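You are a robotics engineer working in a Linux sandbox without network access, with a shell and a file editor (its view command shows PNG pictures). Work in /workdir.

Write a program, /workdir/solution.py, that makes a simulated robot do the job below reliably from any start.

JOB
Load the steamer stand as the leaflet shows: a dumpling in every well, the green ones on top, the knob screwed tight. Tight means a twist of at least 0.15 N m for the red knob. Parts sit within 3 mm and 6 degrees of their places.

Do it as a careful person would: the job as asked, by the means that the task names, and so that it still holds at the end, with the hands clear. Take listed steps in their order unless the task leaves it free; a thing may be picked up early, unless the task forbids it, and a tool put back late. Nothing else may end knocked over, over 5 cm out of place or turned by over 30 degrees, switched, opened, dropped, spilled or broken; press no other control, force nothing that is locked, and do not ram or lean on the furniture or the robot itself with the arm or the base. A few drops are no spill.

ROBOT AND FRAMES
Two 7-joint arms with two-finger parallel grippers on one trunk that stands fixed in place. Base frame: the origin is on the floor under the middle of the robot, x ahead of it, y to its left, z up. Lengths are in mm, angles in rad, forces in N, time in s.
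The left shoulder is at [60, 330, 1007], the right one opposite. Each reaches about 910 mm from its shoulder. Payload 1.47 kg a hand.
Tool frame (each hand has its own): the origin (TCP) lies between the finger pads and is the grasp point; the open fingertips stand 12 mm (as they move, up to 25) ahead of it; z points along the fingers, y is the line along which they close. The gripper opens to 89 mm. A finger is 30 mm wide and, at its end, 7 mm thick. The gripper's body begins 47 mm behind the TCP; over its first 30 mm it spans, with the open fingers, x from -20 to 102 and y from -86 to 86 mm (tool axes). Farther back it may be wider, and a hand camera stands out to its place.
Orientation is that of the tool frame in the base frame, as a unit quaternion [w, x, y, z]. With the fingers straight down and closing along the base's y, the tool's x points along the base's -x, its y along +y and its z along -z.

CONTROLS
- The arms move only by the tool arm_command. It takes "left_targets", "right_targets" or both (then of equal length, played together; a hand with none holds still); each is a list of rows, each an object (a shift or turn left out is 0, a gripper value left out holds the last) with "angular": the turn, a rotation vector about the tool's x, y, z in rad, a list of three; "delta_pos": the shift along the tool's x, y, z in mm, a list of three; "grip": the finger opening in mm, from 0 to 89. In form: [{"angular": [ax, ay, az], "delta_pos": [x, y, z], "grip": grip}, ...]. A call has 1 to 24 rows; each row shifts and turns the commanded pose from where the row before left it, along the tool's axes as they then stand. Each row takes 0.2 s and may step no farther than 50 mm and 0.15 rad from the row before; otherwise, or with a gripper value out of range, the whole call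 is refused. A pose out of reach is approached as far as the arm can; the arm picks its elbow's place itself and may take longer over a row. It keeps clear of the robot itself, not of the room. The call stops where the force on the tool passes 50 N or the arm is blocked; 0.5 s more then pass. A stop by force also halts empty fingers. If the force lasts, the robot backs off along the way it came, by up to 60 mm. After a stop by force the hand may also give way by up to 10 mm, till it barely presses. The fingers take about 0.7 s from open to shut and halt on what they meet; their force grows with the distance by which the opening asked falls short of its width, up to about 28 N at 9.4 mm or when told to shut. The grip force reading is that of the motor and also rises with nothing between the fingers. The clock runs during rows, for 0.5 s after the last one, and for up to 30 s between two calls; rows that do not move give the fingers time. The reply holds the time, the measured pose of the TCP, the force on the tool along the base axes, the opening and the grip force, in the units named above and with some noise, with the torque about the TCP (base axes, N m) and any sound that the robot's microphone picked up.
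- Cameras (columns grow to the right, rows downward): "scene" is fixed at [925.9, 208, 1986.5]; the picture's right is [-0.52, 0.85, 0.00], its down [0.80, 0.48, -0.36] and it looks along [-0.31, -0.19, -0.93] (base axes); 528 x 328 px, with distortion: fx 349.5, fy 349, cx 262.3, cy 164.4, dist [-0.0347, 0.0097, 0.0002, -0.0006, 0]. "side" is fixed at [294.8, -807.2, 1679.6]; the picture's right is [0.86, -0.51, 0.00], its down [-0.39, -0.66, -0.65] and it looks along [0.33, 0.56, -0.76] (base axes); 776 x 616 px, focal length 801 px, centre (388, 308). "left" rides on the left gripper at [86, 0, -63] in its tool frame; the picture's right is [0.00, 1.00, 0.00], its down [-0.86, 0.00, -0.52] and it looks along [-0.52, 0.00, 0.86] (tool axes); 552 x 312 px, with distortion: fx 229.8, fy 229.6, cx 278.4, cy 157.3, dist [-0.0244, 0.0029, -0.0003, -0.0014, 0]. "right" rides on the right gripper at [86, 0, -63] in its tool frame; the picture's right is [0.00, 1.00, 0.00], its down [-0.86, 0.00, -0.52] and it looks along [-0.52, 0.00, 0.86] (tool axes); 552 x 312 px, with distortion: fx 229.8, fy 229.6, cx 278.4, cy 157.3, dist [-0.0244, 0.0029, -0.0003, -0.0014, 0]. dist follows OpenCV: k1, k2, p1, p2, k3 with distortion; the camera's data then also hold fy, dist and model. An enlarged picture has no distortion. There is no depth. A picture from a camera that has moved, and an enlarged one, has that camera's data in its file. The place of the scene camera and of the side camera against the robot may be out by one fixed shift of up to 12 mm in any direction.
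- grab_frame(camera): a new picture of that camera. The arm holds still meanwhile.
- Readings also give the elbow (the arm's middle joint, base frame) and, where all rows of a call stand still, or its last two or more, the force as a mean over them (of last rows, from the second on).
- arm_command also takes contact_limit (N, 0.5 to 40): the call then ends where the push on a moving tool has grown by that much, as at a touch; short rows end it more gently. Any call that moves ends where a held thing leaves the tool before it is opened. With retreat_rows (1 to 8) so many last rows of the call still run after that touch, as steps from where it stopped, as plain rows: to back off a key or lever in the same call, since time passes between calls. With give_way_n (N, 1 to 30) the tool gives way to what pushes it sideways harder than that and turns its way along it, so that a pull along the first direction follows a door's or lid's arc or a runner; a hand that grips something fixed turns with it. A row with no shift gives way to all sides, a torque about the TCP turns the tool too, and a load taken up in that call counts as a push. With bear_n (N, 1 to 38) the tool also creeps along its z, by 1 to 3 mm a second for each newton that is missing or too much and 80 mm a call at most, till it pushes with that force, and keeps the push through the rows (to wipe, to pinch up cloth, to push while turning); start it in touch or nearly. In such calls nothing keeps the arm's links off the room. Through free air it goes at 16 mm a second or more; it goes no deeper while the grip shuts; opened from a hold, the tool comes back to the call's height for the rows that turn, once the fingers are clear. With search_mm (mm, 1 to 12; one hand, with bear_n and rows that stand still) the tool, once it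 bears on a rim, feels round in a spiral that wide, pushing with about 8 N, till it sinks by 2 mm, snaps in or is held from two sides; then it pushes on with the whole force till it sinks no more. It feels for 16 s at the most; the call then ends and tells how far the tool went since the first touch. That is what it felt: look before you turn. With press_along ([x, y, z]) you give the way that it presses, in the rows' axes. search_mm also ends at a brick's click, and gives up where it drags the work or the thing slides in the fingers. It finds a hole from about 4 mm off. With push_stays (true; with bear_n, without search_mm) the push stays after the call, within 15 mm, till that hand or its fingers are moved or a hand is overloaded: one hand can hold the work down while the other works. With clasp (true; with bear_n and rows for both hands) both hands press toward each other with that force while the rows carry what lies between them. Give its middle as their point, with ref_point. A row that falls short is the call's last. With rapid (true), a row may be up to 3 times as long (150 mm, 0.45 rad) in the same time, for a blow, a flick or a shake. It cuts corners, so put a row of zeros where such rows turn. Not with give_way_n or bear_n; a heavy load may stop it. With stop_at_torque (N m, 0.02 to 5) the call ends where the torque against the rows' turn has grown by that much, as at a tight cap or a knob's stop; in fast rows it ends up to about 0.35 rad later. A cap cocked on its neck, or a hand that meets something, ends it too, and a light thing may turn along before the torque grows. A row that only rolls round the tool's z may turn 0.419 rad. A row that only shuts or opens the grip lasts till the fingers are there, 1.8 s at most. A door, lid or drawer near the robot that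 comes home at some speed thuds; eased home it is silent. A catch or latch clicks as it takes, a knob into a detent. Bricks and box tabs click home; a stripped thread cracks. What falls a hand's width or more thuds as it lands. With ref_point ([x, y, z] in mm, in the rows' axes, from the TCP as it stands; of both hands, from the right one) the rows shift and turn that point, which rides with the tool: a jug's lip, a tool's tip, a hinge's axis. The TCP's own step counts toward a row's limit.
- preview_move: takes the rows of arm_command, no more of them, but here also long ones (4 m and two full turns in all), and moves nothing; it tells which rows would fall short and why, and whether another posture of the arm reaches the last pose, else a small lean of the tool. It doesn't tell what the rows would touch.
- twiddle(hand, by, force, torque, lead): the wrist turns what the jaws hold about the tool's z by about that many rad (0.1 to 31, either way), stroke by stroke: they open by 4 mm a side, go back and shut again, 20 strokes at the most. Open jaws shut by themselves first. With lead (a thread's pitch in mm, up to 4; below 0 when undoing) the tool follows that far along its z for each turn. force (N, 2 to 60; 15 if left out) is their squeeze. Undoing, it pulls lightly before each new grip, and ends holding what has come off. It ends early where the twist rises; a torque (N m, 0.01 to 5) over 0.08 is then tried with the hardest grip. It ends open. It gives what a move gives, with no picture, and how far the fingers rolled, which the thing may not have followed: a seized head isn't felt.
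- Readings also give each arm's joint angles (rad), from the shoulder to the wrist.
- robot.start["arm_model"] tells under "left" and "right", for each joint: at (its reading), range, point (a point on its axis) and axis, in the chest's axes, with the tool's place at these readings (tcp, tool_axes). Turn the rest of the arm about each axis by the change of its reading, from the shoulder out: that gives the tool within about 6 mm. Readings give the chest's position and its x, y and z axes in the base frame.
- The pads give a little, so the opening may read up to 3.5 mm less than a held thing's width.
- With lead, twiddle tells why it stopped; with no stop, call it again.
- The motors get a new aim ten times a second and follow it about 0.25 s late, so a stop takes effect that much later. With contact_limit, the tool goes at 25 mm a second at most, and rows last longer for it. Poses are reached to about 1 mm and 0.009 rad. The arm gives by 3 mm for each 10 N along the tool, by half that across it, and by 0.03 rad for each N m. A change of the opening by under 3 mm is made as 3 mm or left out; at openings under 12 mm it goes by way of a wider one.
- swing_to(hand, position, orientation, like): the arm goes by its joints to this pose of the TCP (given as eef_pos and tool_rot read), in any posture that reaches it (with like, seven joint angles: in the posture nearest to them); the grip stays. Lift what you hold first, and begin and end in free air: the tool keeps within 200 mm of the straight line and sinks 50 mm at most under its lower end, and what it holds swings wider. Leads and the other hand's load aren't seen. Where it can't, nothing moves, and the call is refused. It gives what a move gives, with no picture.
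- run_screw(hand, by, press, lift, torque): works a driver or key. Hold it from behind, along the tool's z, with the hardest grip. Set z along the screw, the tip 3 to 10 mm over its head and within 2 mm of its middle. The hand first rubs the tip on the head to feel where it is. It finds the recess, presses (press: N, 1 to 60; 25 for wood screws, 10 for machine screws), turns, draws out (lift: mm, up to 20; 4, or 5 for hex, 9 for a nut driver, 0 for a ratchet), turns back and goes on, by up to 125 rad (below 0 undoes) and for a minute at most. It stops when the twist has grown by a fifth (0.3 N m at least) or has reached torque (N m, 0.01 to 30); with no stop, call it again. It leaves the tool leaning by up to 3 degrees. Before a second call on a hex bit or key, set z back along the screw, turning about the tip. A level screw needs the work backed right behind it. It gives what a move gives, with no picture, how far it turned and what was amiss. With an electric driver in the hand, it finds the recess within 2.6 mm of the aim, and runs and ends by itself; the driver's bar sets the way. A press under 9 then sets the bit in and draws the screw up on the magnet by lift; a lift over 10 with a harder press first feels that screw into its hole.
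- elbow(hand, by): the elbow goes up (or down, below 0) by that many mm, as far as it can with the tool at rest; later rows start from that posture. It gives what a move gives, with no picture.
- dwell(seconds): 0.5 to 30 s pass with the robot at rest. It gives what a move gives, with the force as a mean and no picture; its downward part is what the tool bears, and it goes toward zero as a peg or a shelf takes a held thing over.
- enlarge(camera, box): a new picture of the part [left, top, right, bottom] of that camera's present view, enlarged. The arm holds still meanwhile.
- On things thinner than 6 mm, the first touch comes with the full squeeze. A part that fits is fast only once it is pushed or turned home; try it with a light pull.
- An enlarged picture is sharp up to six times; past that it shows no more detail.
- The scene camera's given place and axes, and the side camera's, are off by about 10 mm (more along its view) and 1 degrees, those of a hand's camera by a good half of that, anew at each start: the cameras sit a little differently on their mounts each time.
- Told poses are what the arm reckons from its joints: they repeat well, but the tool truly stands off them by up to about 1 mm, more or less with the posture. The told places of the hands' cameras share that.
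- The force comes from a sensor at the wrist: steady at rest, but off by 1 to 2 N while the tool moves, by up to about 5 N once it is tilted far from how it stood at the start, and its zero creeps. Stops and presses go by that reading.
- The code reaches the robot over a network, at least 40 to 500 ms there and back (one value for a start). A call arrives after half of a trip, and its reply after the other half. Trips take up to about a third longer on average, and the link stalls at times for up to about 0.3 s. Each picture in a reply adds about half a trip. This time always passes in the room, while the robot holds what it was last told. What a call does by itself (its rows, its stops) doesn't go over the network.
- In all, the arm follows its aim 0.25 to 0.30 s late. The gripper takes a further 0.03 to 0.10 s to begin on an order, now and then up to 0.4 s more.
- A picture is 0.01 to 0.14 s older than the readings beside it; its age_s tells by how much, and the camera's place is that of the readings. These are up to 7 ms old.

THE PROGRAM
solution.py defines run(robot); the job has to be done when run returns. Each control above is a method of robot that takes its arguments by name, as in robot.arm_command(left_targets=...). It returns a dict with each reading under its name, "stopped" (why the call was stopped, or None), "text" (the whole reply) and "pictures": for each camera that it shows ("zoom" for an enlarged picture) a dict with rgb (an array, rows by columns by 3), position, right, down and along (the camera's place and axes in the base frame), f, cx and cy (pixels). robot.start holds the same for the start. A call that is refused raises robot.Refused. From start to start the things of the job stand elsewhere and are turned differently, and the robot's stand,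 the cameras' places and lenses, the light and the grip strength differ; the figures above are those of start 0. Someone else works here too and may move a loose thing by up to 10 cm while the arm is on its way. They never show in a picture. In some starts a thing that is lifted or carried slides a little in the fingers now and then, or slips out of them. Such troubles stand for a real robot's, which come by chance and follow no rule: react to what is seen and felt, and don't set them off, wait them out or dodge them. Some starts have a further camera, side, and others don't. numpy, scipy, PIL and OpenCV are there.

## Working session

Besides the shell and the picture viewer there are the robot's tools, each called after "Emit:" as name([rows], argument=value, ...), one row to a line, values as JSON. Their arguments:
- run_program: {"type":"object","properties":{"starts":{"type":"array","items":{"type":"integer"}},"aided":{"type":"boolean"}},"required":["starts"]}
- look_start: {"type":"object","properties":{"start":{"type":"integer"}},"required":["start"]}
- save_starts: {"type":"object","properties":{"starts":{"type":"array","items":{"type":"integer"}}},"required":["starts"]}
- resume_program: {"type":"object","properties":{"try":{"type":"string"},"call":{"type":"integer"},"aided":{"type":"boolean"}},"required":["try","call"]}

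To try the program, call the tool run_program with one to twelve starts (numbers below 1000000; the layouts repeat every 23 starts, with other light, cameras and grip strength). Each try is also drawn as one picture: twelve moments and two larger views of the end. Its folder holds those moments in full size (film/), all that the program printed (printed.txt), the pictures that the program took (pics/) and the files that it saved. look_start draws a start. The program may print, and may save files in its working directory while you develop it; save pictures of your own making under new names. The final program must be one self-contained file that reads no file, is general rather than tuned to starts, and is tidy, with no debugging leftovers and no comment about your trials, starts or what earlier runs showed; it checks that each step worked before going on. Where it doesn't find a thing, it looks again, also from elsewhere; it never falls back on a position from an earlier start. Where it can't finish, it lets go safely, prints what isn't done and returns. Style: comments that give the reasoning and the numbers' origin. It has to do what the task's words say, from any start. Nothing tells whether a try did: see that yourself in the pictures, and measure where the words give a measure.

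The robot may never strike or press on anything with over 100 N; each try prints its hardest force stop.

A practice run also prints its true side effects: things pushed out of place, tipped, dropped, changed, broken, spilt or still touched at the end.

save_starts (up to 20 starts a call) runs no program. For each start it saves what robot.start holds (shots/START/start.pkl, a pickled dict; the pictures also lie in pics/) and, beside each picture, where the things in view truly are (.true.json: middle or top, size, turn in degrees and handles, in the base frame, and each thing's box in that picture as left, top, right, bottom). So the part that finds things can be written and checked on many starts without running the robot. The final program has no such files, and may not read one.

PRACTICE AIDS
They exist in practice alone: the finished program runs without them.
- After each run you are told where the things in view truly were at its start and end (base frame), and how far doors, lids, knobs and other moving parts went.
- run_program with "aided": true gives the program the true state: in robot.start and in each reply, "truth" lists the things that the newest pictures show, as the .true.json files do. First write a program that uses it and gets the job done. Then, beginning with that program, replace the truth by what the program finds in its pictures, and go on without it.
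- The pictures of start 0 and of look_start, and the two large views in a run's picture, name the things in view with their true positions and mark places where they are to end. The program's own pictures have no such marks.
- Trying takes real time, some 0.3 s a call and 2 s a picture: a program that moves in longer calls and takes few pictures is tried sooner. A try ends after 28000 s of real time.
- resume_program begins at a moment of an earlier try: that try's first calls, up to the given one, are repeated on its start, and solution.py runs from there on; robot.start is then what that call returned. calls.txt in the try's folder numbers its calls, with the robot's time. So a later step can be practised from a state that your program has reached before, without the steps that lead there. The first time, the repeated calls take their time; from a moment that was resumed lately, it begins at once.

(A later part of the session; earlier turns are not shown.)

```bash
cd /workdir && sed -n 470,910p src/g_job.py
```

```text
    def make_room(self, kind):
        """Carry the stand to the nearest free place from which it lets the hand at a part of this kind."""
        for shift in (shift for length in (50, 90, 130) for shift in self.rng.permutation(ring(length, 12))):
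            way = np.linspace(self.stand.centre, self.stand.centre + shift, 14)
            if self.table.inset(way[-1]) > PLATE.radius and self.rod_grasp(shift) and all(
                    apart(way, t.centre).min() >= min(apart(way[0], t.centre), PLATE.radius + t.kind.radius + 5)
                    for t in self.loose):
                moved = [t.shifted(shift) for t in (self.stand, *self.load)]
                for thing in self.stock(kind):
                    room = Room(self.table, moved + [t for t in self.loose if t is not thing])
                    if self.best_plan(thing, self.spare_goals(thing, True), 4, room):
                        dbg('make room', shift, thing.centre)  #DBG
                        self.home, thing.moves = self.stand, 0
                        return self.carry_stand(way[-1])
        for thing in self.stock(kind):
            thing.sure = kind is PLATE
        raise Lost(f"no {kind.name} can be reached")

    def put_stand_back(self):
        if self.home and apart(self.home.centre, self.stand.centre) > 10:
            self.carry_stand(self.home.centre)
        self.home = None

    # ---- handling ----
    def pick(self, plan):
        arm, thing, (p, R) = plan.arm, plan.thing, plan.pick
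        kind, grip = thing.kind, plan.hold.grip
        self.plan, arm.jaws = plan, grip
        self.make_way(arm)
        self.travel(arm, p - BACK * plan.way, R, grip.opening)
        view = self.snap(arm, thing.centre, kind.radius + 14)
        if kind is PLATE:
            fit = fit_vents([view], thing, (5, 5, 1, 2, 5))
            found = fit.match >= 8
        else:
            fit = fit_part(view, thing, 6)
            found = fit.match > 0.3       # a neighbour may hide a third of it
        dbg('  hover', fit.centre - thing.centre, round(fit.match, 2), off(fit)); LOG.append(('fit', 'hover', [view.n], pack(fit)))  #DBG
        if not found:
            self.strike_off(thing)
        shift = fit.centre - thing.centre
        thing = self.swap(thing, replace(fit, match=thing.match, misses=thing.misses + 1))
        p, arm.way_out = p + shift, arm.p + shift
        if self.room(thing).clearance(arm, p[None], R[None], hand_boxes(grip.opening))[0] < -2:
            raise Trouble(f"no room for the fingers at the {kind.name}")
        arm.follow([arm.way_out, p - 30 * plan.way], [R, R], step=25, rest=1)
        arm.settle()
        if not arm.creep(p):
            if np.linalg.norm(arm.at - p) > 2:
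                thing.sure = kind is PLATE
                raise Lost(f"the fingers met something on the way to the {kind.name}")
            arm.line(arm.at - plan.way, rest=1)
        arm.grip(grip.closed)
        dbg('  grip', arm.gap, arm.squeeze, 'err', arm.at - p)  #DBG
        arm.held = thing.seen_from(arm.at, arm.at_R)
        if kind is not PLATE:      # the pads centre it, and square it up
            axis = unit(arm.held.axis * ([0, 1, 0] if plan.hold.endwise else [1, 0, 1]))
            flip = kind in SPACERS and (plan.R @ axis) @ plan.goal.axis < 0
            arm.held = replace(arm.held, centre=arm.held.centre * [1, 0, 1], frame=swing(-axis if flip else axis))
        if not arm.grips():
            arm.held, thing.sure = None, kind is PLATE
            thing.match -= 0.1       # it may be no part at all
            raise Lost(f"the fingers missed the {kind.name}")
        self.loose.remove(thing)
        arm.way_out = p - (BACK if kind is PLATE else LOW) * plan.way       # a plate's far edge droops by 20 mm
        self.withdraw(arm, step=12)

    @staticmethod
    def withdraw(arm, step=25):
        if arm.way_out is not None:
            try:
                arm.line(arm.way_out, step=step, rest=2)
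            except Stuck:       # at full stretch; a lean of 4 degrees brings the wrist 17 mm nearer
                with suppress(Stuck):
                    arm.line(arm.way_out, turn(heading(bearing(arm.shoulder - arm.p) + 90), 4) @ arm.R, step=5, rest=2)
            arm.way_out = None

    def let_go(self, arm):
        """Draw back from work that was broken off, taking nothing along but a part that is known to be held."""
        if arm.held is None and arm.way_out is not None:
            arm.grip(max(arm.opening, arm.jaws.opening))
        self.withdraw(arm)

    @staticmethod
    def view_held(arm):
        """Measure how the part sits in the fingers now.  False if it is there, but can't be made out."""
        held = arm.see_held()
        if held is None:
            arm.check_hold()
        arm.held = held or arm.held
        return held is not None

    def vet_hold(self, plan):
        """A part that sits badly in the fingers doesn't go to the rod: it is set down and taken anew."""
        arm = plan.arm
        # A plate droops by 6 degrees as a rule, and by twice that when it hangs by the last 5 mm of its rim.
        if not self.view_held(arm) or arm.held.kind is PLATE and tilt_of(-arm.held.axis) > 12:
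            self.plan.final = False
            raise Trouble(f"the {arm.held.kind.name} has shifted in the fingers")

    @staticmethod
    def aim(arm, goal, R):
        """The tool pose near orientation R that puts the held part at the goal."""
        held = arm.held
        pivot = np.cross(R @ held.axis, goal.axis)
        if held.kind not in DUMPLINGS or np.linalg.norm(pivot) > 0.2:       # a dumpling settles by itself
            R = Rotation.from_rotvec(pivot).as_matrix() @ R
        if held.kind is PLATE:     # its goal's frame is that of the grasp, between two wells
            R = turn(UP, wrap(bearing(goal.frame[:, 0]) + 45 - bearing(R @ held.frame[:, 0]), 90)) @ R
        return goal.centre - R @ held.centre, R

    def lower(self, arm, goal, R, rise=LOW):
        """From above the goal, set the held part down, let go and draw back."""
        p, R = self.aim(arm, goal, R)
        arm.way_out = np.r_[p[:2], arm.p[2]]
        if self.room().clearance(arm, p[None], R[None], hand_boxes(arm.jaws.opening))[0] < -1:
            raise Trouble(f"no room for the fingers to set the {goal.kind.name} down")
        arm.follow([arm.way_out, p + 16 * UP], [R, R], step=20, rest=1)
        arm.settle()
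        if not arm.creep(p + 0.7 * UP, step=2) and arm.at[2] > p[2] + 7:
            raise Trouble(f"something is in the way of the {goal.kind.name}")
        dbg('  lowered', arm.at - p, arm.force)  #DBG
        arm.grip(arm.jaws.opening)
        arm.held, arm.way_out = None, p + rise * UP
        self.withdraw(arm)

    def set_aside(self, plan):
        arm, goal = plan.arm, plan.goal
        self.shunned.append(goal.centre)
        p, R = self.aim(arm, goal, plan.R)
        self.travel(arm, p + LOW * UP, R)
        if held := arm.see_held():
            arm.held = held
        else:       # it may have been lost on the way
            self.stale = True
        self.lower(arm, goal, plan.R)
        self.shunned.pop()
        # It settles as it likes, so it is looked at again.  A plate's goal has the frame of the grasp.
        self.loose.append(Thing(goal.kind, goal.centre, goal.frame @ turn(UP, 45), match=1.0,
                                sure=goal.kind is PLATE, moves=plan.thing.moves + 1))

    def fill_well(self, plan):
        arm, goal = plan.arm, plan.goal
        p = self.aim(arm, goal, plan.R)[0]
        self.travel(arm, self.room().gate(arm, p + LOW * UP, plan.R, arm.boxes(arm.gap)), plan.R)
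        for height in LOW, BACK:
            arm.line(p + height * UP, step=25, rest=2)
            view = self.snap(arm, self.tier.centre, PLATE.radius)
            plate = fit_vents([view], self.tier, (4, 4, 0.3, 0.3, 3), 8)
            dbg('  vents', height, plate.match)  #DBG
            if plate.match >= 4:
                break
        else:        # the rod may hide the last free well
            plate = fit_outline([view], self.tier, (4, 4, 0.3, 0.3), (6, 4, 2), 1.2)
        self.view_held(arm)
        well = min(plate.place(WELLS), key=lambda well: apart(well, goal.centre))
        dbg('  well', well, (well - goal.centre)[:2], plate.match); LOG.append(('fit', 'well', [view.n], pack(plate)))  #DBG
        if plate.match < 0.35:
            raise Lost("the well is not where it was")
        self.lower(arm, replace(goal, centre=np.r_[well[:2], goal.centre[2]]), plan.R, BACK)
        goal = standing(goal.kind, well, well[2])
        view = self.snap(arm, goal.centre, 32)
        fit = fit_part(view, goal, 4)
        dbg('  placed', fit.centre - goal.centre, round(fit.match, 2), off(fit)); LOG.append(('fit', 'placed', [view.n], pack(fit)))  #DBG
        if fit.match < 0.5 or apart(fit.centre, goal.centre) > 2.8:
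            self.loose.append(replace(goal, match=1.0))
            raise Trouble(f"the {goal.kind.name} may not sit in the middle of its well")
        self.load.append(replace(fit, frame=np.eye(3), sure=True))

    def view_rod(self, arm, R):
        """Find the rod's tip with the hand in its working orientation, so that the arm's errors cancel."""
        tip = np.r_[self.stand.centre[:2], ROD_TOP]
        rim = self.tier or self.stand
        # 18 degrees off the tool's axis, the camera sees past the fingers and what they hold.
        p = tip - R @ [37, 0, 88]
        back = unit(R[:, 0] * [1, 1, 0])      # a hand that leans far has to draw back to see the foot too
        while arm.camera.sight(rim.centre, p, R)[1][1] < 15:
            p = p + 10 * back
        self.travel(arm, arm.tucked(p, R, 10), R)
        view = self.snap(arm, rim.centre, rim.kind.radius + 15)
        # A wide search finds a stand that has been pushed along, but may be drawn to its shadow.
        fit = best_match(fit_outline([view], rim, (10, 10, 0.3, 0.3), reaches, 1.2)
                         for reaches in [(12, 8, 4, 2), (4, 2)])
        dbg('  rim', fit.centre - rim.centre, round(fit.match, 2), off(fit)); LOG.append(('fit', 'rim', [view.n], pack(fit)))  #DBG
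        if fit.match < 0.25:
            raise Lost("the stand is not where it was")
        guess = standing(ROD, fit.centre, ROD_TOP - ROD.height)
        p = np.r_[fit.centre[:2], ROD_TOP] - R @ [37, 0, 88]
        if arm.held and arm.held.kind is PLATE and arm.slack(p, R) < 10:       # drawn in, it would hide the tip
            p = p - 40 * R[:, 0]
        if np.linalg.norm(arm.p - (p := arm.tucked(p, R, 10))) > 8:
            self.travel(arm, p, R)
        view = arm.camera.shoot_at(guess.centre, 22)
        # Short searches from many places: a long one would be drawn to a spacer's stronger edge.
        fit = best_match(fit_outline([view], guess.shifted(shift), (2, 2, 0.2, 0.2), (1.2, 0.8), 0.4)
                         for shift in (np.zeros(3), *ring(1.5, 6), *ring(3, 12)))
        dbg('  rod', fit.centre - guess.centre, round(fit.match, 2), fit.centre); LOG.append(('fit', 'rod', [view.n], pack(fit)))  #DBG
        self.shift_stand((fit if fit.match > 0.6 else guess).centre)

    def thread(self, plan):
        """Put the held part over the rod's tip and lead it down."""
        arm, kind = plan.arm, plan.goal.kind
        if kind is PLATE:      # before it is carried over anything
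            self.vet_hold(plan)
        self.view_rod(arm, plan.R)
        self.vet_hold(plan)
        goal = replace(plan.goal, centre=np.r_[self.stand.centre[:2], plan.goal.centre[2]])
        p, R = self.aim(arm, goal, plan.R)
        touch = p + UP * (ROD_TOP - goal.bottom())          # the tool's place where the part meets the tip
        above = touch + UP * (10 if kind is KNOB else 15)
        try:
            self.travel(arm, above, R)
            arm.way_out = above
            miss = self.enter(arm, touch)
            arm.way_out = above + miss
            if kind is KNOB:
                self.shift_stand(arm.held.carried(arm.at, arm.at_R).centre)
            elif arm.creep(p + miss + 8 * UP, step=5, limit=6):
                arm.creep(p + miss + UP, step=2)
        except Slipped:       # right over the rod, it may well have slid on by itself
            dbg('  slipped at the rod', arm.at - touch)  #DBG
            if apart(arm.at, touch) > 6:
                raise
            arm.way_out = above
        dbg('  down', arm.at - p, arm.force)  #DBG
        arm.grip(arm.jaws.opening)
        arm.held = None
        if kind is KNOB:
            self.screw(arm)
        self.load.append(self.seat(kind))
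        if kind is not KNOB:
            arm.line(arm.p + UP * min(BACK, arm.way_out[2] - arm.p[2]), step=20, rest=2)
        view = arm.camera.shoot_at(self.load[-1].centre, kind.radius + 18)
        self.withdraw(arm)
        self.check_seat([view])

    def enter(self, arm, touch):
        """Feel for the rod's tip.  Returns how far aside it was."""
        miss = push = np.zeros(3)
        # The tip's chamfer pushes the bore towards the rod.  Where that doesn't tell, the search goes in rings.
        for tries, spot in enumerate([miss, *ring(1.5, 6), *ring(3, 9)]):
            miss = miss + 0.8 * unit(push) if tries % 4 and np.linalg.norm(push) > 0.8 else spot
            arm.line(touch + miss + 5 * UP, step=10, rest=2)
            arm.settle()
            free = arm.force
            entered = arm.creep(touch + miss - 11 * UP, step=1.3, limit=4.5)
            push = (arm.force - free) * [1, 1, 0]
            if arm.held.kind is KNOB:
                entered = arm.at[2] < touch[2] - THREAD_START + 2
            elif entered and arm.held.kind is PLATE:      # a plate gives way in the fingers rather than be felt
                held = arm.held
                entered, arm.held = self.view_held(arm) and held.centre[2] - arm.held.centre[2] < 4, held
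            dbg('  enter', miss[:2], entered, arm.at - touch, arm.force, push[:2])  #DBG
            if entered:
                return miss
            arm.line(touch + miss + 5 * UP, step=10)
        raise Trouble(f"the {arm.held.kind.name} does not go over the rod")

    def check_seat(self, views=()):
        """See that the last part is down on the one before: in these views, else from round about."""
        seat = self.load[-1]
        for play in (0.7, 6) if views else (6,):       # mm; if it isn't found at once, the stand may have moved
            views = list(islice(self.look_round(seat, (45, 25, 60)), 2)) if play > 1 else views
            if seat.kind is PLATE:
                fit = fit_vents(views, seat, (play + 1, play + 1, 5, 3, 10))
            else:
                fit = fit_outline(views, seat, (play, play, 5, 0.3), (6 + play, 6, 4, 2, 1.2)[play < 1:])
            found = fit.match >= (8 if seat.kind is PLATE else 0.5)
            dbg('  seated', fit.centre - seat.centre, round(fit.match, 2), 'tilt', round(tilt_of(fit.axis), 1), 'yaw', round(bearing(fit.frame[:, 0]), 1), off(fit)); LOG.append(('fit', 'seated', [v.n for v in views], pack(fit)))  #DBG
            # 3 mm are allowed, and 1 for the measurement.  Its image in the steel below may make it seem low.
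            if found and -8 < fit.centre[2] - seat.centre[2] < 4:
                if play > 1:
                    self.shift_stand(fit.centre)
                if seat.kind is PLATE:
                    self.load[-1] = standing(PLATE, fit.centre, seat.bottom(), bearing(fit.frame[:, 0]))
                self.load[-1].sure = True
                return
        self.load.pop()
        if found or seat.kind is KNOB:       # a knob that has come tight is on the rod, whatever the pictures say
            raise Failure(f"the {seat.kind.name} is on the rod, but is not seen down in its place")
        raise Lost(f"the {seat.kind.name} is not on the rod")

    def screw(self, arm):
        """Turn the knob, which sits on the rod's tip, till the wrist feels the twist that is asked for."""
        # Unless the wrist turns about the rod itself, the stand walks.  So the hand stands upright and takes
        # the knob anew, as far up the fingers as its reach calls for.
        seat, grip = self.seat(KNOB), GRIPS[KNOB]
        R = swing(-arm.R[:, 2]).T @ arm.R
        homes = seat.centre + np.outer(grip.top - KNOB.height / 2 + fingertip(grip.width) - np.array([12, 18, 24]), UP)
        starts = homes + UP * (ROD_TOP - THREAD_START - seat.bottom())
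        best = np.minimum(arm.slack(starts, R), 8).argmax()
        arm.way_out = arm.tucked(starts[best] + 20 * UP, R)
        arm.line(starts[best], R, step=5, rest=1)
        arm.settle()
        for _ in range(6):       # it takes six turns, and a call makes two or three
            before = arm.at
            reply = arm.read(self.robot.twiddle(hand=arm.name, by=25, force=15, torque=TWIST, lead=1.25))
            dbg('  twiddle', reply["stopped"], arm.at - starts[best], arm.gap, [l for l in reply["text"].split('\n') if not l.startswith(('left_', 'right_', 'chest'))])  #DBG
            arm.p, arm.R = arm.at, arm.at_R
            drift = (arm.at - before) * [1, 1, 0]       # the hand follows the stand if that slides
            arm.way_out = arm.way_out + drift
            self.shift_stand(self.stand.centre + drift)
            if "rose to the torque asked for" in str(reply["stopped"]):
                return
            if arm.gap < KNOB.radius:
                raise Lost("the knob came off the rod")
            if arm.creep(np.r_[arm.p[:2], homes[best, 2] + 3]):        # the open hand keeps up with the sinking knob
                arm.settle()
        raise Failure("the knob turns and turns without coming tight")

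    def attempt(self, kind):
        """One move towards the leaflet's next step: it may only bring the part to a better place."""
        arm = next((arm for arm in self.arms if arm.held), None)
        if arm:
            self.make_way(arm)
            plan = (redirect(self.plan, self.room(), self.final_goals(kind)) if self.plan.final else None) or redirect(
                self.plan, self.room(), self.spare_goals(self.plan.thing, True))
            if plan is None:
                raise Trouble(f"there is no place for the {arm.held.kind.name}")
        elif self.done < len(self.load):       # the work was broken off before the last part had been checked
            return self.check_seat()
        elif self.adopt(kind):
            return
        elif plan := self.next_plan(kind):
            dbg(len(self.load) + 1, plan.thing.kind.name, plan.arm.name, plan.thing.centre.round(), 'tilt', round(tilt_of(plan.thing.axis)), 'pitch', 'end' if plan.hold.endwise else plan.hold.pitch, np.round(plan.hold.spot, 1), ('final', round(plan.goal.centre[2], 1), round(tilt_of(plan.goal.axis))) if plan.final else ('aside', plan.goal.centre.round(), round(tilt_of(plan.goal.axis))), 'mark', round(plan.mark, 1), 'clock', plan.arm.clock)  #DBG
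            self.pick(plan)
        else:
            return self.put_stand_back() if self.home else self.make_room(kind)
        if not plan.final:
            self.set_aside(plan)
        elif kind in DUMPLINGS:
            self.fill_well(plan)
        else:
            self.thread(plan)

    def recover(self):
        """Draw the hands back from whatever went wrong, and look again if things may have moved."""
        for arm in self.arms:
            self.let_go(arm)
            arm.check_hold()
        if self.stand is None:
            self.get_bearings()
        if self.stale and any(arm.held for arm in self.arms):
            self.seek_stand()
            self.stale = not self.plan.final       # the rest is looked at once the part is on the board
        elif self.stale:
            self.survey()
            self.stale = False

    def seek_stand(self):
        """While one hand is full, the other looks where the stand has got to."""
        arm = next(arm for arm in self.arms if arm.held is None)
        self.make_way(arm)
        self.climb(arm)
        arm.grip(89)
        views = []
        for x, y in (60, 90), (60, -90), (-60, -90), (-60, 90):
            self.overhead(arm, max(self.table.middle[0] + x - 58, 440), self.stand.centre[1] + y)
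            views.append(arm.camera.shoot(CLEAR))
        self.find_stand(views, [thing for thing in self.loose if thing.kind is PLATE])
        self.park(arm)

    def work(self):
        if restore(self): self.stale = False  #DBG
        if (globals().get('RESUME') or {}).get('shift') is not None: self.home = self.stand; self.carry_stand(self.stand.centre + RESUME['shift'])  #DBG
        attempts, last = [0] * len(LEAFLET), None
        while (step := self.done) < len(LEAFLET):
            if attempts[step] >= ATTEMPTS:
                raise Failure(f"the {LEAFLET[step].name} could not be put on")
            try:
                self.recover()
                dump(self)  #DBG
                self.attempt(LEAFLET[step])
                attempts[step], last = attempts[step] + 1, None
            except (Trouble, self.robot.Refused) as trouble:
                print(f"Step {step + 1}: {trouble}.")
                dbg(f"!!! Step {step + 1}: {trouble}.")  #DBG
                # The same trouble twice running calls for a fresh start: with empty hands, and a new look at it all.
                again, last = str(trouble) == last, str(trouble)
                self.stale |= again or isinstance(trouble, Lost)
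                if again and self.plan:
                    self.plan.final = False
                attempts[step] += getattr(trouble, "weight", 1)

    def put_down(self, arm):
        """Get rid of a part that is still in hand: on a free place, or else where it was taken from."""
        self.let_go(arm)
        if arm.held:
            self.make_way(arm)
            plan = redirect(self.plan, self.room(), self.spare_goals(self.plan.thing, True))
            self.set_aside(plan or replace(self.plan, goal=self.plan.thing, R=self.plan.pick[1]))

    def wind_up(self):
        """Leave the stand in its place, and the hands empty and well away from the work."""
        arms = sorted(self.arms, key=lambda arm: arm.parked) if self.stand else []
        for step, *arguments in [*product([self.put_down], arms), [self.put_stand_back], *product([self.park], arms)]:
            try:
                step(*arguments)
            except (Trouble, self.robot.Refused) as trouble:
                print(f"While clearing away: {trouble}.")


def pack(t): return t and dict(t.__dict__, kind=t.kind.name)  #DBG
def unpack(d): return d and Thing(**dict(d, kind={k.name: k for k in (*SMALL, PLATE, FOOT, ROD)}[d['kind']]))  #DBG
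def dump(j): LOG.append(('state', dict(table=j.table.__dict__, loose=[pack(t) for t in j.loose], load=[pack(t) for t in j.load], stand=pack(j.stand), clock=max(a.clock for a in j.arms), arms=[({k: v for k, v in a.__dict__.items() if k not in ('robot', 'camera', 'held', 'jaws')}, {k: v for k, v in a.camera.__dict__.items() if k not in ('arm', 'lens')}, {k: v for k, v in a.camera.lens.items() if k != 'rgb'}, pack(a.held)) for a in j.arms])))  #DBG
def restore(j, d=None):  #DBG
    d = d or globals().get('RESUME')  #DBG
    if not d: return False  #DBG
    j.table.__dict__.update(d['table']); j.loose, j.load, j.stand = [unpack(t) for t in d['loose']], [replace(unpack(t), sure=True) for t in d['load']], unpack(d['stand'])  #DBG
    for a, (A, C, lens, held) in zip(j.arms, d['arms']): a.__dict__.update(A); a.camera.__dict__.update(C); a.camera.lens = lens; a.held = unpack(held)  #DBG
    return True  #DBG
def true(t):  #DBG
    T = next((e[1] for e in LOG[:-5:-1] if e[0] == 'truth'), None)  #DBG
    if not T: return None  #DBG
    b = min(T, key=lambda b: np.linalg.norm((t.centre - b['centre'])[:2]) + .3 * abs(t.centre[2] - b['centre'][2]) + 50 * (b['name'].split()[-1] != t.kind.name.split()[-1]))  #DBG
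    return b if np.linalg.norm((t.centre - b['centre'])[:2]) < 25 else None  #DBG
def off(t):  #DBG
    b = true(t)  #DBG
    return f"<{t.centre - b['centre']} {b['tilt']} {b['yaw']}>" if b else ''  #DBG
def run(robot):
    if robot.start['clock'] > 0:  #DBG
        globals()['RESUME'] = pickle.load(open('/workdir/tmp/state.pkl', 'rb')); robot.start = pickle.load(open('/workdir/shots/0/start.pkl', 'rb'))  #DBG
    job = Job(robot)
    try:
        job.work()
        print("The stand is loaded and its knob is tight.")
    except Failure as failure:
        print(f"Not finished: {failure}.")
        print(f"Still to go on: {', '.join(kind.name for kind in LEAFLET[job.done:])}.")
    finally:
        job.wind_up()
def run(robot, inner=run):  #DBG
    t0 = time.time()  #DBG
    try: inner(robot)  #DBG
    except Exception: traceback.print_exc(file=__import__('sys').stdout)  #DBG
    pickle.dump(LOG, open('log.pkl', 'wb')); print('real', round(time.time() - t0))  #DBG
```

```bash
cd /workdir && cat src/b_arm.py
```

```text
# ----------------------------------------------------------------------------------------------
# The gripper's shape (tool frame) and the arms' motion
# ----------------------------------------------------------------------------------------------
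def fingertip(gap):
    """Tool z of the fingertips: they swing on 55 mm links, from 25 at the most to 12 when wide open."""
    return math.sqrt(55.0 ** 2 - (gap / 2 - 9.3) ** 2) - 30.0


def finger_boxes(gap):
    """Both fingers with their links, as rows of x, y and z limits."""
    y, z = gap / 2, fingertip(gap)
    one = [(-16, 16, y, y + 6.5, z - 41, z),           # pad and blade
           (-9, 9, y + 6.5, y + 14, z - 50, z - 8),    # backing
           (-14, 14, y, y + 19, z - 70, z - 39),       # knuckle
           (-8, 8, y, y + 35, -80, z - 50),            # outer link
           (-8, 8, y, y + 52, -85, z - 60)]
    return np.array(one + [(a, b, -d, -c, e, f) for a, b, c, d, e, f in one], float)


def corners(boxes):
    return np.stack([boxes[..., [i, 2 + j, 4 + k]] for i in (0, 1) for j in (0, 1) for k in (0, 1)], -2)


BODY_BOXES = np.array([(-23, 23, -53, 53, -77, -47), (-31, 31, -53, 53, -110, -77),
                       (-39, 39, -55, 50, -200, -110), (-48, 48, -48, 48, -300, -190),
                       (-57, -33, -19, 19, -125, -82),                                   # counterweight
                       (76, 104, -22, 22, -100, -63), (90, 114, -22, 22, -102, -75),     # camera
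                       (38, 80, -9, 9, -132, -95)], float)                               # its bracket


def hand_boxes(gap):
    return np.concatenate([finger_boxes(gap), BODY_BOXES])


class Arm:
    """One arm.  Rows shift the commanded pose, so that pose is tracked here in p and R."""

    # From arm_model: joint 6 lies 247 mm behind the TCP and 76 mm aside, at most 649 mm from the shoulder.
    WRIST_BACK, WRIST_ASIDE, STRETCH = 247.0, 76.0, 649.0
    SWING_HEIGHT = 1120.0      # a swing may sink by 50 mm and turn the hand over, and has to miss the rod

    def __init__(self, robot, name):
        self.robot, self.name = robot, name
        self.side = 1 if name == "left" else -1
        self.shoulder = np.array(robot.start["chest position"]) + robot.start["arm_model"][name]["point"][0]
        self.read(robot.start)
        self.p, self.R = self.at, self.at_R
        self.rest = np.array([560.0, self.side * 600, 1030])      # above everything, where the other arm never comes
        self.opening = 89.0
        self.held = None       # the part in the fingers, in the tool frame
        self.jaws = None       # the openings that go with it
        self.way_out = None    # while it works among things, the place to which it can safely draw back
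        self.jammed = False    # whether it has fallen short of a pose since it last took up its usual posture
        self.dead_ends = []    # the poses that it set out for in vain
        self.camera = Camera(self)

    def read(self, reply):
        get = lambda key: reply[f"{self.name}_{key}"]
        w, x, y, z = get("tool_rot")
        self.at, self.at_R = np.array(get("eef_pos"), float), Rotation.from_quat([x, y, z, w]).as_matrix()
        self.force, self.joints = np.array(get("wrist_force"), float), np.array(get("joint angles"))
        self.gap, self.squeeze = get("finger_gap"), get("grasp_force")
        self.clock = reply["clock"]  #DBG
        if reply.get("truth"): LOG.append(('truth', reply["truth"]))  #DBG
        return reply

    # ---- what the arm can do ----
    def wrist(self, p, R):
        """Joint 6's place with the arm at its longest, for one pose or a stack of them."""
        z = R[..., 2]
        foot = p - self.WRIST_BACK * z
        to_shoulder = self.shoulder - foot
        return foot + self.WRIST_ASIDE * unit(to_shoulder - (to_shoulder * z).sum(-1, keepdims=True) * z)

    def slack(self, p, R):
        """How much of the arm's length is left over."""
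        return self.STRETCH - np.linalg.norm(self.wrist(p, R) - self.shoulder, axis=-1)

    def tucked(self, p, R, spare=8):
        """These places, drawn in towards the shoulder as far as need be: a straight elbow hardly follows."""
        for _ in range(3):
            p = p + unit((self.shoulder - p) * [1, 1, 0]) * np.maximum(spare - self.slack(p, R), 0)[..., None]
        return p

    def clear_of_trunk(self, wrist):
        return (wrist[..., 0] > 230) & (np.linalg.norm(wrist - self.shoulder, axis=-1) > 270)

    def twist(self, p, R):
        """The tool's roll in degrees, 0..360.  Joint 7 ends at 0 and 360, where the camera faces the shoulder."""
        level = np.swapaxes(swing(-R[..., 2]), -1, -2) @ R
        return (bearing(-level[..., 0]) - bearing(p - self.shoulder)) % 360

    def roll_room(self, p, R):
        """Degrees left before joint 7's end, reckoned both from above and along the tool."""
        to_shoulder = apply(np.swapaxes(R, -1, -2), self.shoulder - p)
        return np.minimum(abs(wrap(self.twist(p, R))), abs(bearing(to_shoulder)))

    def present_twist(self):
        """The commanded twist, on the side of joint 7's end where the joint really is."""
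        by_joint = 180 + self.side * math.degrees(self.joints[6])
        return by_joint + wrap(self.twist(self.p, self.R) - by_joint)

    def sweep(self, start, twist, p, R):
        """Poses from start (a pose with this twist) to p, R, rolling the way round that joint 7 allows."""
        p0, R0 = start
        lean0, lean1 = (Rotation.from_matrix(swing(-r[:, 2])).as_rotvec() for r in (R0, R))
        roll = self.twist(p, R) - twist
        count = math.ceil(max(np.linalg.norm(p - p0) / 22, abs(roll) / 4, np.linalg.norm(lean1 - lean0) / 0.07, 1))
        t = np.arange(1, count + 1) / count
        ps = p0 + np.outer(t, p - p0)
        yaws = twist + roll * t + bearing(ps - self.shoulder)
        return ps, Rotation.from_rotvec(lean0 + np.outer(t, lean1 - lean0)).as_matrix() @ attitude(yaws)

    def row(self, p, R):
        return {"delta_pos": (self.R.T @ (p - self.p)).tolist(),
                "angular": Rotation.from_matrix(self.R.T @ R).as_rotvec().tolist()}

    def reaches(self, p, R):
        """Whether it can go straight to a pose from its present posture."""
        return "fall short" not in self.robot.preview_move(**{self.name + "_targets": [self.row(p, R)]})["text"]

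    # ---- moving ----
    def send(self, rows, **options):
        """Play rows, 24 to a call.  True if they ended at a touch that was asked for."""
        for i in range(0, len(rows), 24):
            reply = self.read(self.robot.arm_command(**{self.name + "_targets": rows[i:i + 24]}, **options))
            if reply["stopped"] or "out of reach" in reply["text"]:
                dbg('   !!', self.name, str(reply["stopped"])[:110], [l[:150] for l in reply["text"].split('\n') if 'out of reach' in l], self.at, self.force)  #DBG
                self.p, self.R = self.at, self.at_R
                if not reply["stopped"]:
                    self.jammed = True
                    raise Stuck("a pose was out of reach")
                if "as much as was asked" in str(reply["stopped"]):
                    return True
                if "left the tool" not in str(reply["stopped"]):
                    raise Bumped(reply["stopped"])
                # Fingers that rebound from their aim set this stop off as well.
                self.check_hold()
                if any("delta_pos" in row for row in rows):
                    raise Halted
        return False

    def follow(self, ps, Rs, step=49.0, rest=0, grip=None, **options):
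        """Run through these poses in rows of at most `step` mm and 0.149 rad, then `rest` still rows."""
        ps, Rs = np.array([self.p, *ps]), Rotation.from_matrix([self.R, *Rs])
        turns = (Rs[:-1].inv() * Rs[1:]).as_rotvec()
        cost = np.maximum(np.linalg.norm(np.diff(ps, axis=0), axis=1) / step, np.linalg.norm(turns, axis=1) / 0.149)
        along = np.r_[0, np.cumsum(cost + 1e-9)]
        rows = []
        for t in np.linspace(0, along[-1], math.ceil(along[-1]) + 1)[1:]:
            i = min(np.searchsorted(along, t), len(cost)) - 1
            part = (t - along[i]) / (along[i + 1] - along[i])
            p, R = ps[i] + part * (ps[i + 1] - ps[i]), (Rs[i] * Rotation.from_rotvec(part * turns[i])).as_matrix()
            rows.append(self.row(p, R))
            self.p, self.R = p, R
        if grip is not None:
            rows[0]["grip"] = self.opening = float(grip)
        try:
            return self.send(rows + [{}] * rest, **options)
        except Halted:       # go on from the stretch on which the hand stands
            away = np.linalg.norm(ps - self.p, axis=1)
            i = 1 + np.argmin(away[:-1] + away[1:] - np.linalg.norm(np.diff(ps, axis=0), axis=1))
            return self.follow(ps[i:], Rs[i:].as_matrix(), step, rest, **options)

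    def line(self, p, R=None, **options):
        return self.follow([p], [self.R if R is None else R], **options)

    def settle(self):
        """In some postures the arm stays 3 or 4 mm short of its aim.  Its readings show that, so make it up."""
        dbg('   settle', self.at - self.p, end=' ')  #DBG
        for _ in range(2):
            if np.linalg.norm(self.at - self.p) > 0.7:
                aim, self.p = self.p, self.at
                self.line(aim, rest=1)
                dbg(self.at - self.p, end=' ')  #DBG
        dbg()  #DBG

    def creep(self, p, step=2.5, limit=3.5):
        """Feel the way to p; False if something is in the way.  The moving sensor errs by up to 2 N,
        so a touch counts only if it comes again at the same place."""
        way, touched = unit(p - self.p), None
        while self.line(p, step=step, contact_limit=limit):
            if touched is not None and (self.at - touched) @ way < 2:
                return False
            touched = self.at
            self.line(touched - 3 * way)
        return True

    def fly(self, p, R):
        """Straight to a pose, or as near to it as the arm reaches; for heights where nothing stands."""
        ps, Rs = self.sweep((self.p, self.R), self.present_twist(), self.tucked(p, R), R)
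        self.follow(self.tucked(ps, Rs), Rs, rest=2)
        self.lift_elbow()

    def lift_elbow(self):
        """The elbow drifts sideways as the hand moves about, which in time winds joint 1 up to its end."""
        if 0.4 < abs(self.joints[2]) < 2.7:
            self.read(self.robot.elbow(hand=self.name, by=150))

    @property
    def parked(self):
        return np.linalg.norm(self.p - self.rest) < 5

    @property
    def cramped(self):
        """Whether the shoulder or the wrist has turned over, or a joint is near the end of its range."""
        return self.jammed or abs(self.joints[[0, 2, 4]]).max() > 1.9 or self.joints[5] < 0 or abs(self.joints[6]) > 3

    def retire(self):
        """From a safe height to the resting place, and into the posture that arm_model gives for it."""
        try:
            if not self.parked:
                self.fly(self.rest, attitude(180))
        except Stuck:
            with suppress(Stuck):
                self.line(self.tucked(np.r_[self.p[:2], self.SWING_HEIGHT], self.R))
        if abs(self.joints[2]) > 0.4 or self.cramped or not self.parked:
            self.read(self.robot.swing_to(hand=self.name, position=self.rest.tolist(), orientation=[0, 1, 0, 0],
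                                          like=[-0.5, 0.27, 0, 1.53, 0, 1.34, -0.5]))
            self.p, self.R, self.jammed = self.at, self.at_R, False

    def grip(self, opening):
        self.opening = float(opening)
        self.send([{"grip": self.opening}])

    def see_held(self):
        """How the part sits in the fingers now (it may have slid, and a plate droops); None if it isn't seen."""
        kind, guess = self.held.kind, self.held.carried(self.at, self.at_R)
        if kind is PLATE:
            side, hinge = np.sign(self.held.centre[1]), self.at + fingertip(self.gap) * self.at_R[:, 2]
            view = self.camera.shoot([0, 60, 300, 312] if side < 0 else [252, 60, 552, 312])
            # It hinges about the fingertips, and a search spans 8 degrees either way.
            fit = best_match(fit_vents([view], guess.carried(hinge - R @ hinge, R), (5, 3, 8, 8, 8), 16)
                             for R in turn(side * self.at_R[:, 0], (0, 8, 16, 24, 32)))
            found = fit.match >= 10
        else:
            view = self.camera.shoot_at(guess.centre, max(kind.radius, kind.height / 2) + 10)
            squash = 1 - self.gap / (2 * kind.radius) if kind in DUMPLINGS else 0
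            guess.frame = (np.eye(3) - squash * np.outer(self.at_R[:, 1], self.at_R[:, 1])) @ guess.frame
            fit, *others = (fit_outline([view], guess.shifted(-slide * UP), (3, 0.4, 3, 6), reaches, axes=self.at_R)
                            for slide, reaches in [*product((0, 4, 8), [(2, 1.2, 1.2)]), (0, (6, 4, 2, 1.2))])
            if best_match(others).match > fit.match + 0.12:       # a highlight or an end face can match nearly as well
                fit = best_match(others)
            fit.frame = swing(unit(fit.axis))
            found = fit.match > 0.4
        held = fit.seen_from(self.at, self.at_R)
        dbg('  held', held.centre, 'moved', held.centre - self.held.centre, 'turn', np.degrees(np.cross(self.held.axis, held.axis)), round(fit.match, 2), self.gap, off(fit)); LOG.append(('fit', 'held', [view.n], pack(fit), true(fit)))  #DBG
        return held if found else None

    def grips(self):
        """Whether the fingers, once at rest, are closed on the part that they should hold."""
        for _ in range(8):       # on a soft thing they may bounce for a few seconds
            gap, squeeze = self.gap, self.squeeze
            self.read(self.robot.dwell(seconds=0.5))
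            if abs(self.gap - gap) < 0.5 and abs(self.squeeze - squeeze) < 1:
                break
        if abs(self.gap - self.jaws.width) > 4:
            return False
        # Empty fingers read up to 0.5 N, and at times a dumpling reads no more.
        return squeeze + self.squeeze > 2 or self.see_held() is not None

    def check_hold(self):
        if self.held and not self.grips():
            self.held, self.way_out = None, self.p if self.way_out is None else self.way_out
            raise Slipped("a part slipped out of the fingers")

    def boxes(self, gap):
        """The hand at this gap, with what it holds."""
        if self.held is None:
            return hand_boxes(gap)
        shell = self.held.place(self.held.kind.shell)
        return np.vstack([hand_boxes(gap), np.c_[shell.min(0), shell.max(0)].ravel()])
```

```bash
cd /workdir && cat src/f_plan.py
```

```text
# ----------------------------------------------------------------------------------------------
# Choosing how to hold a part and how to get there
# ----------------------------------------------------------------------------------------------
@dataclass
class Grip:
    top: float          # height above the part's foot up to which its sides are parallel enough to hold
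    bites: tuple        # how far below that the fingertips may reach
    waist: float        # the height at which it is widest
    width: float        # the gap that reads while it is held
    closed: float       # the opening to ask for
    opening: float      # the opening that passes it


# A dumpling dents from 7 N on; an opening of 34 mm squeezes it with about 2 N.
GRIPS = {**dict.fromkeys(DUMPLINGS, Grip(16, (8, 6), 12.5, 34.8, 34, 46)),
         SHORT: Grip(22, (12, 9, 6), 11, 19, 0, 28), LONG: Grip(38, (15, 10, 6), 19, 19, 0, 28),
         KNOB: Grip(28.5, (12, 8), 23, 30.5, 0, 40), PLATE: Grip(17, (12,), 17, 6, 0, 14)}
ROD_GRIP = Grip(ROD.height, (14,), 0, 7.5, 0, 24)
ROOMY = 6.0        # clearance beyond which more is no better: three times the error of eye and arm together
CLEARANCES = (4, 2, 0.5, -1.5)      # what is settled for, in turn; the hand's model is 1.5 mm oversize
BACK = 70.0        # how far short of its goal the hand halts to look
LOW = 45.0         # how high parts are carried: just over the tallest one, since what falls from high up rolls far


@dataclass(eq=False)
class Hold:
    """A way to hold a part: the fingers close across its axis and lean by `pitch` against it."""
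    pitch: float
    height: float       # where the fingertips cross the axis, above the part's centre
    spot: tuple         # that place in the tool frame
    cost: float
    grip: Grip
    endwise: bool = False       # the fingers close along its axis instead

    def poses(self, centres, frames):
        R = frames @ attitude(0, self.pitch) @ turn(UP, 90 * self.endwise)
        return centres + self.height * frames[..., 2] - R @ self.spot, R


def holds_for(kind):
    """The holds worth trying, the plainest and firmest first."""
    grip = GRIPS[kind]
    tip = fingertip(grip.width)
    if kind is PLATE:       # by the rim, on either side of the hand
        return [Hold(0, grip.top - grip.bites[0] - kind.height / 2, (0, side * 72, tip), 0, grip) for side in (1, -1)]
    holds = []
    for pitch in (0, 10, -10, 20, -20, 28, -28, 34, -36, 40, -44, -52, -60):
        for bite in grip.bites:
            for x in (0, 5, -5, 10, -10):
                # The pad touches along the axis, from the fingertip to the part's top or the pad's side.
                length = min(bite, (14 - x * np.sign(pitch)) / max(abs(math.sin(math.radians(pitch))), 0.01))
                if length >= 5:
                    cost = abs(pitch) / 25 + (x / 10) ** 2 + 2 * (1 - length / grip.bites[0])
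                    holds.append(Hold(pitch, grip.top - bite - kind.height / 2, (x, 0, tip), cost, grip))
    if kind is KNOB:        # far up the fingers, for a rod at the end of the arm's reach
        holds += [Hold(0, grip.top - bite - kind.height / 2, (0, 0, tip), bite / 40, grip) for bite in (18, 24)]
    # A part that has fallen over can also be taken round its waist, from any side, to be turned.
    for pitch in (side * angle for angle in (50, 60, 71, 90, 105, 120, 135, 159, 180) for side in (1, -1)):
        for depth, x in (7, 0), (4, 0), (5, 7), (5, -7):
            cost = 2.5 + (7 - depth) / 4 + abs(x) / 14
            holds.append(Hold(pitch, grip.waist - kind.height / 2, (x, 0, tip - depth), cost, grip))
            if kind in SPACERS and x * pitch > 0 and abs(pitch) < 140:      # or by one end, if the other is hemmed in
                holds.append(Hold(pitch, kind.height / 2 - 5, (x, 0, tip - depth), 4, grip))
    if kind not in DUMPLINGS:       # or between its ends, if something lies close along its side
        ends = replace(grip, width=kind.height - 1, opening=kind.height + 6)
        for x, depth, lean in product((0, 8, -8, 13, -13), (5, 2), (0, 5, -5)):
            cost = 5 + abs(x) / 14 - depth / 5 + abs(lean) / 10
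            holds.append(Hold(90 + lean, 0, (x, 0, fingertip(ends.width) - depth), cost, ends, True))
    return sorted(holds, key=lambda hold: hold.cost)


HOLDS = {kind: holds_for(kind) for kind in GRIPS}


def within(columns, low, high):
    return ((columns > low) & (columns < high)).all(-2)


class Room:
    """Answers how much room an arm has in given poses."""

    def __init__(self, table, things):
        self.table = table
        self.points = np.concatenate([table.furniture, table.rim] + [t.place(t.kind.shell) for t in things])
        self.columns = np.ascontiguousarray(self.points.T, np.float32)

    def clearance(self, arm, ps, Rs, boxes, enough=ROOMY):
        """For each pose, the least distance from these boxes to anything, up to `enough`."""
        tips = ps[:, None] + corners(boxes).reshape(-1, 3) @ np.swapaxes(Rs, 1, 2)
        # Heights are known better than outlines, so the table may come 3 mm closer.
        least = np.minimum((tips[..., 2] - self.table.floor(tips, 3)).min(1) + 3, enough)
        low, high = (boxes[:, k::2].T[..., None].astype(np.float32) for k in (0, 1))
        for start in range(0, len(ps), 24):
            part = slice(start, start + 24)
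            span = tips[part].reshape(-1, 3).T[..., None]
            points = self.columns[:, within(self.columns, span.min(1) - enough, span.max(1) + enough)]
            local = np.swapaxes(Rs[part], 1, 2).astype(np.float32) @ (points - ps[part, :, None].astype(np.float32))
            pose, index = np.nonzero(within(local, low.min(1) - enough, high.max(1) + enough))
            local = np.ascontiguousarray(local[pose, :, index].T)[:, None]
            out = np.maximum(low - local, local - high)
            distance = np.sqrt(np.square(np.maximum(out, 0)).sum(0)) + np.minimum(out.max(0), 0)
            np.minimum.at(least, start + pose, distance.min(0))
        # The wrist and the forearm that rises from it, as two balls.
        wrist = arm.wrist(ps, Rs)
        for centre in wrist, wrist + 110 * unit(unit((arm.shoulder - wrist) * [1, 1, 0]) + 0.6 * UP):
            least = np.minimum(least, self.tall.query(centre, distance_upper_bound=100)[0] - 68)
        return least

    @cached_property
    def tall(self):
        return cKDTree(self.points[self.points[:, 2] > BOARD_Z + 50])

    def hidden(self, thing, eye):
        """The share of a thing that other things hide from an eye."""
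        sight = unit(thing.centre - eye)
        offsets = self.points - thing.centre
        offsets = offsets[(offsets @ sight < -5) & (self.points[:, 2] > BOARD_Z)]
        across = (offsets - np.outer(offsets @ sight, sight)) @ swing(sight)[:, :2]
        cells = np.floor(across[np.linalg.norm(across, axis=1) < 22] / 8)
        return min(len(np.unique(cells, axis=0)) / 24, 1)

    def rate(self, arm, ps, Rs, gap, ways, length, least):
        """Marks for working poses that are reached by a straight move of this length; -inf if unfit."""
        slack = np.minimum(arm.slack(ps, Rs), arm.slack(ps - length * ways, Rs))
        roll, wrist = arm.roll_room(ps, Rs), arm.wrist(ps, Rs)
        fit = (slack > 4) & (roll > 25) & (Rs[:, 2, 2] < -0.4) & arm.clear_of_trunk(wrist)
        room = np.full(len(ps), ROOMY)
        for back in np.r_[0, np.arange(12, length, 24), length]:
            if fit.any():
                clearance = self.clearance(arm, (ps - back * ways)[fit], Rs[fit], hand_boxes(gap))
                room[fit] = np.minimum(room[fit], clearance)
                fit &= room >= least
        marks = room - ROOMY + np.minimum(slack / 40 - 1, 0) + np.minimum(roll / 70 - 1, 0)
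        for p, R in arm.dead_ends:       # what lies within an approach's length and 30 degrees of one is shunned
            marks -= 2 * ((np.linalg.norm(ps - p, axis=1) < 2 * BACK) & ((Rs * R).sum((1, 2)) > 2.73))
        return np.where(fit, marks, -np.inf)

    def route(self, arm, p, R, boxes):
        """Three legs to a pose (up, across and down), as low as leaves 12 mm of room on the way."""
        ends = self.clearance(arm, np.array([arm.p, p]), np.array([arm.R, R]), boxes, 12)
        best = (-np.inf, None)
        for level in np.arange(max(arm.p[2], p[2]), 1130, 25):
            for lean in 0, 1:      # straight up and down, or else along the fingers
                over = [q + (level - q[2]) * (r[:, 2] / r[2, 2] if lean else UP) for q, r in ((arm.p, arm.R), (p, R))]
                over = [arm.tucked(q, r) for q, r in zip(over, (arm.R, R))]
                ps, Rs = arm.sweep((over[0], arm.R), arm.present_twist(), over[1], R)
                legs = [(np.linspace(arm.p, over[0], 8), np.array([arm.R] * 8)), (arm.tucked(ps, Rs), Rs),
                        (np.linspace(over[1], p, 8), np.array([R] * 8))]
                # Close by either end, the room that is there has to do.
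                gone = [np.linalg.norm(ps - q, axis=1) for q in (arm.p, p)]
                needs = [min(ends[0], 5) - 1, np.minimum(np.minimum(*(e - 1 + d / 4 for e, d in zip(ends, gone))), 12),
                         min(ends[1], 5) - 1]
                spare = min((self.clearance(arm, *leg, boxes, 12) - need).min() for leg, need in zip(legs, needs))
                if spare >= 0:
                    return legs
                best = max(best, (spare, legs), key=lambda pair: pair[0])
        if best[0] < -8:
            raise Trouble("no free way for the hand")
        return best[1]

    def gate(self, arm, p, R, boxes):
        """The place from which to go level to a pose beside the rod, so that the way there is lowest."""
        def summit(q):
            try:
                return self.route(arm, q, R, boxes)[1][0][0, 2]
            except Trouble:
                return np.inf

        needs = np.minimum(self.clearance(arm, p[None], R[None], boxes, 10) - 1 + np.linspace(0, 100, 11) / 8, 10)
        gates = [q for q in p + ring(100, 18) if arm.slack(q, R) > 8 and arm.clear_of_trunk(arm.wrist(q, R))
                 and (self.clearance(arm, np.linspace(p, q, 11), np.array([R] * 11), boxes, 10) >= needs).all()]
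        return min([p] + sorted(gates, key=lambda q: np.linalg.norm(q - arm.p))[:6], key=summit)

    def kept_low(self, arm, legs, boxes):
        """These legs, no higher anywhere than they need be."""
        ps, Rs = (np.concatenate(column) for column in zip(*legs))
        hanging = -(Rs[:, 2] @ corners(boxes).reshape(-1, 3).T).min(1)
        limit = np.maximum(min(ps[0, 2], ps[-1, 2]), BOARD_Z + LOW + hanging)
        need = 12 + arm.held.kind.radius / 4        # the part may have slid or drooped
        z, free = ps[:, 2].copy(), np.pad(np.ones(len(ps) - 2, bool), 1)
        while (free := free & (z > limit)).any():
            lower = np.maximum(z - 15, limit)
            free[free] = self.clearance(arm, np.c_[ps[:, :2], lower][free], Rs[free], boxes, need) >= need
            z[free] = lower[free]
        # One climb and one descent, two poses early and late since rows cut corners.
        z = np.minimum(np.maximum.accumulate(z), np.maximum.accumulate(z[::-1])[::-1])
        ps[:, 2] = np.minimum(ps[:, 2], ndimage.maximum_filter1d(z, 5))
        ends = np.cumsum([len(leg[0]) for leg in legs[:-1]])
        return list(zip(np.split(ps, ends), np.split(Rs, ends)))


class Goals:
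    """Poses in which a part may be let go: every place with every frame.  The hand comes down by `rise`."""

    def __init__(self, places, frames, rise, final):
        rows = [(place + UP * lift, frame, cost + more) for place, cost in places for frame, lift, more in frames]
        self.centres, self.frames, self.costs = map(np.array, zip(*rows))
        self.rise, self.final = rise, final

    def rate(self, arm, hold, room, least):
        ps, Rs = hold.poses(self.centres, self.frames)
        ways = np.tile(-UP, (len(ps), 1))
        return ps, Rs, room.rate(arm, ps, Rs, hold.grip.opening, ways, self.rise, least) - self.costs


@dataclass(eq=False)
class Plan:
    arm: Arm
    thing: Thing
    hold: Hold
    pick: tuple         # the tool's pose at the part
    way: np.ndarray     # the direction in which it gets there
    goal: Thing         # the part as it is to be let go
    R: np.ndarray       # the tool's orientation there
    final: bool         # whether that is on the stand
    mark: float


def plan_move(arm, thing, room, goals, least, rng):
    """The best way for an arm to take a part to one of the goals with `least` mm of room, or None."""
    grasps = thing.frame @ turn(UP, np.arange(45, 360, 90) if thing.kind is PLATE else np.arange(0, 360, 15))
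    if thing.kind is not PLATE and tilt_of(thing.axis) > 10:       # so that some grasps close exactly level
        grasps = turn(UP, bearing(thing.axis)) @ turn((0, 1, 0), tilt_of(thing.axis)) @ turn(UP, np.arange(0, 360, 15))
    if thing.kind in SPACERS:                                       # either end may go up
        grasps = np.concatenate([grasps, grasps @ turn((1, 0, 0), 180)])
    best = None
    for hold in HOLDS[thing.kind]:
        if best and best.mark > -hold.cost - goals.costs.min() - 0.4:
            break
        if goals.final and thing.kind is KNOB and (hold.pitch or hold.spot[0]):     # it has to turn about the tool's z
            continue
        ps, Rs = hold.poses(thing.centre, grasps)
        ways = np.concatenate([np.tile(-UP, (len(ps), 1)), Rs[:, :, 2]])
        ps, Rs = np.concatenate([ps, ps]), np.concatenate([Rs, Rs])
        picks = room.rate(arm, ps, Rs, hold.grip.opening, ways, BACK, least)
        picks += (0.1 + thing.misses) * (rng.random(len(ps)) - 1) - 0.2 * (1 + ways[:, 2] > 0.01)
        if picks.max() == -np.inf or best and best.mark > picks.max() - hold.cost - goals.costs.min():
            continue
        qs, Qs, places = goals.rate(arm, hold, room, max(least, 2))
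        # Among equals, the pair with the least turn of the wrist between them.
        marks = picks[:, None] + places - abs(arm.twist(ps, Rs)[:, None] - arm.twist(qs, Qs)) / 600 - hold.cost
        i, j = np.unravel_index(marks.argmax(), marks.shape)
        if marks[i, j] > (best.mark if best else -np.inf):
            goal = Thing(thing.kind, goals.centres[j], goals.frames[j])
            best = Plan(arm, thing, hold, (ps[i], Rs[i]), ways[i], goal, Qs[j], goals.final, marks[i, j])
    return best


def redirect(plan, room, goals):
    """The plan with another goal for the part in the hand, or None."""
    _, Qs, marks = goals.rate(plan.arm, plan.hold, room, 2)
    j = marks.argmax()
    goal = Thing(plan.thing.kind, goals.centres[j], goals.frames[j])
    return replace(plan, goal=goal, R=Qs[j], final=goals.final) if marks[j] > -np.inf else None
```

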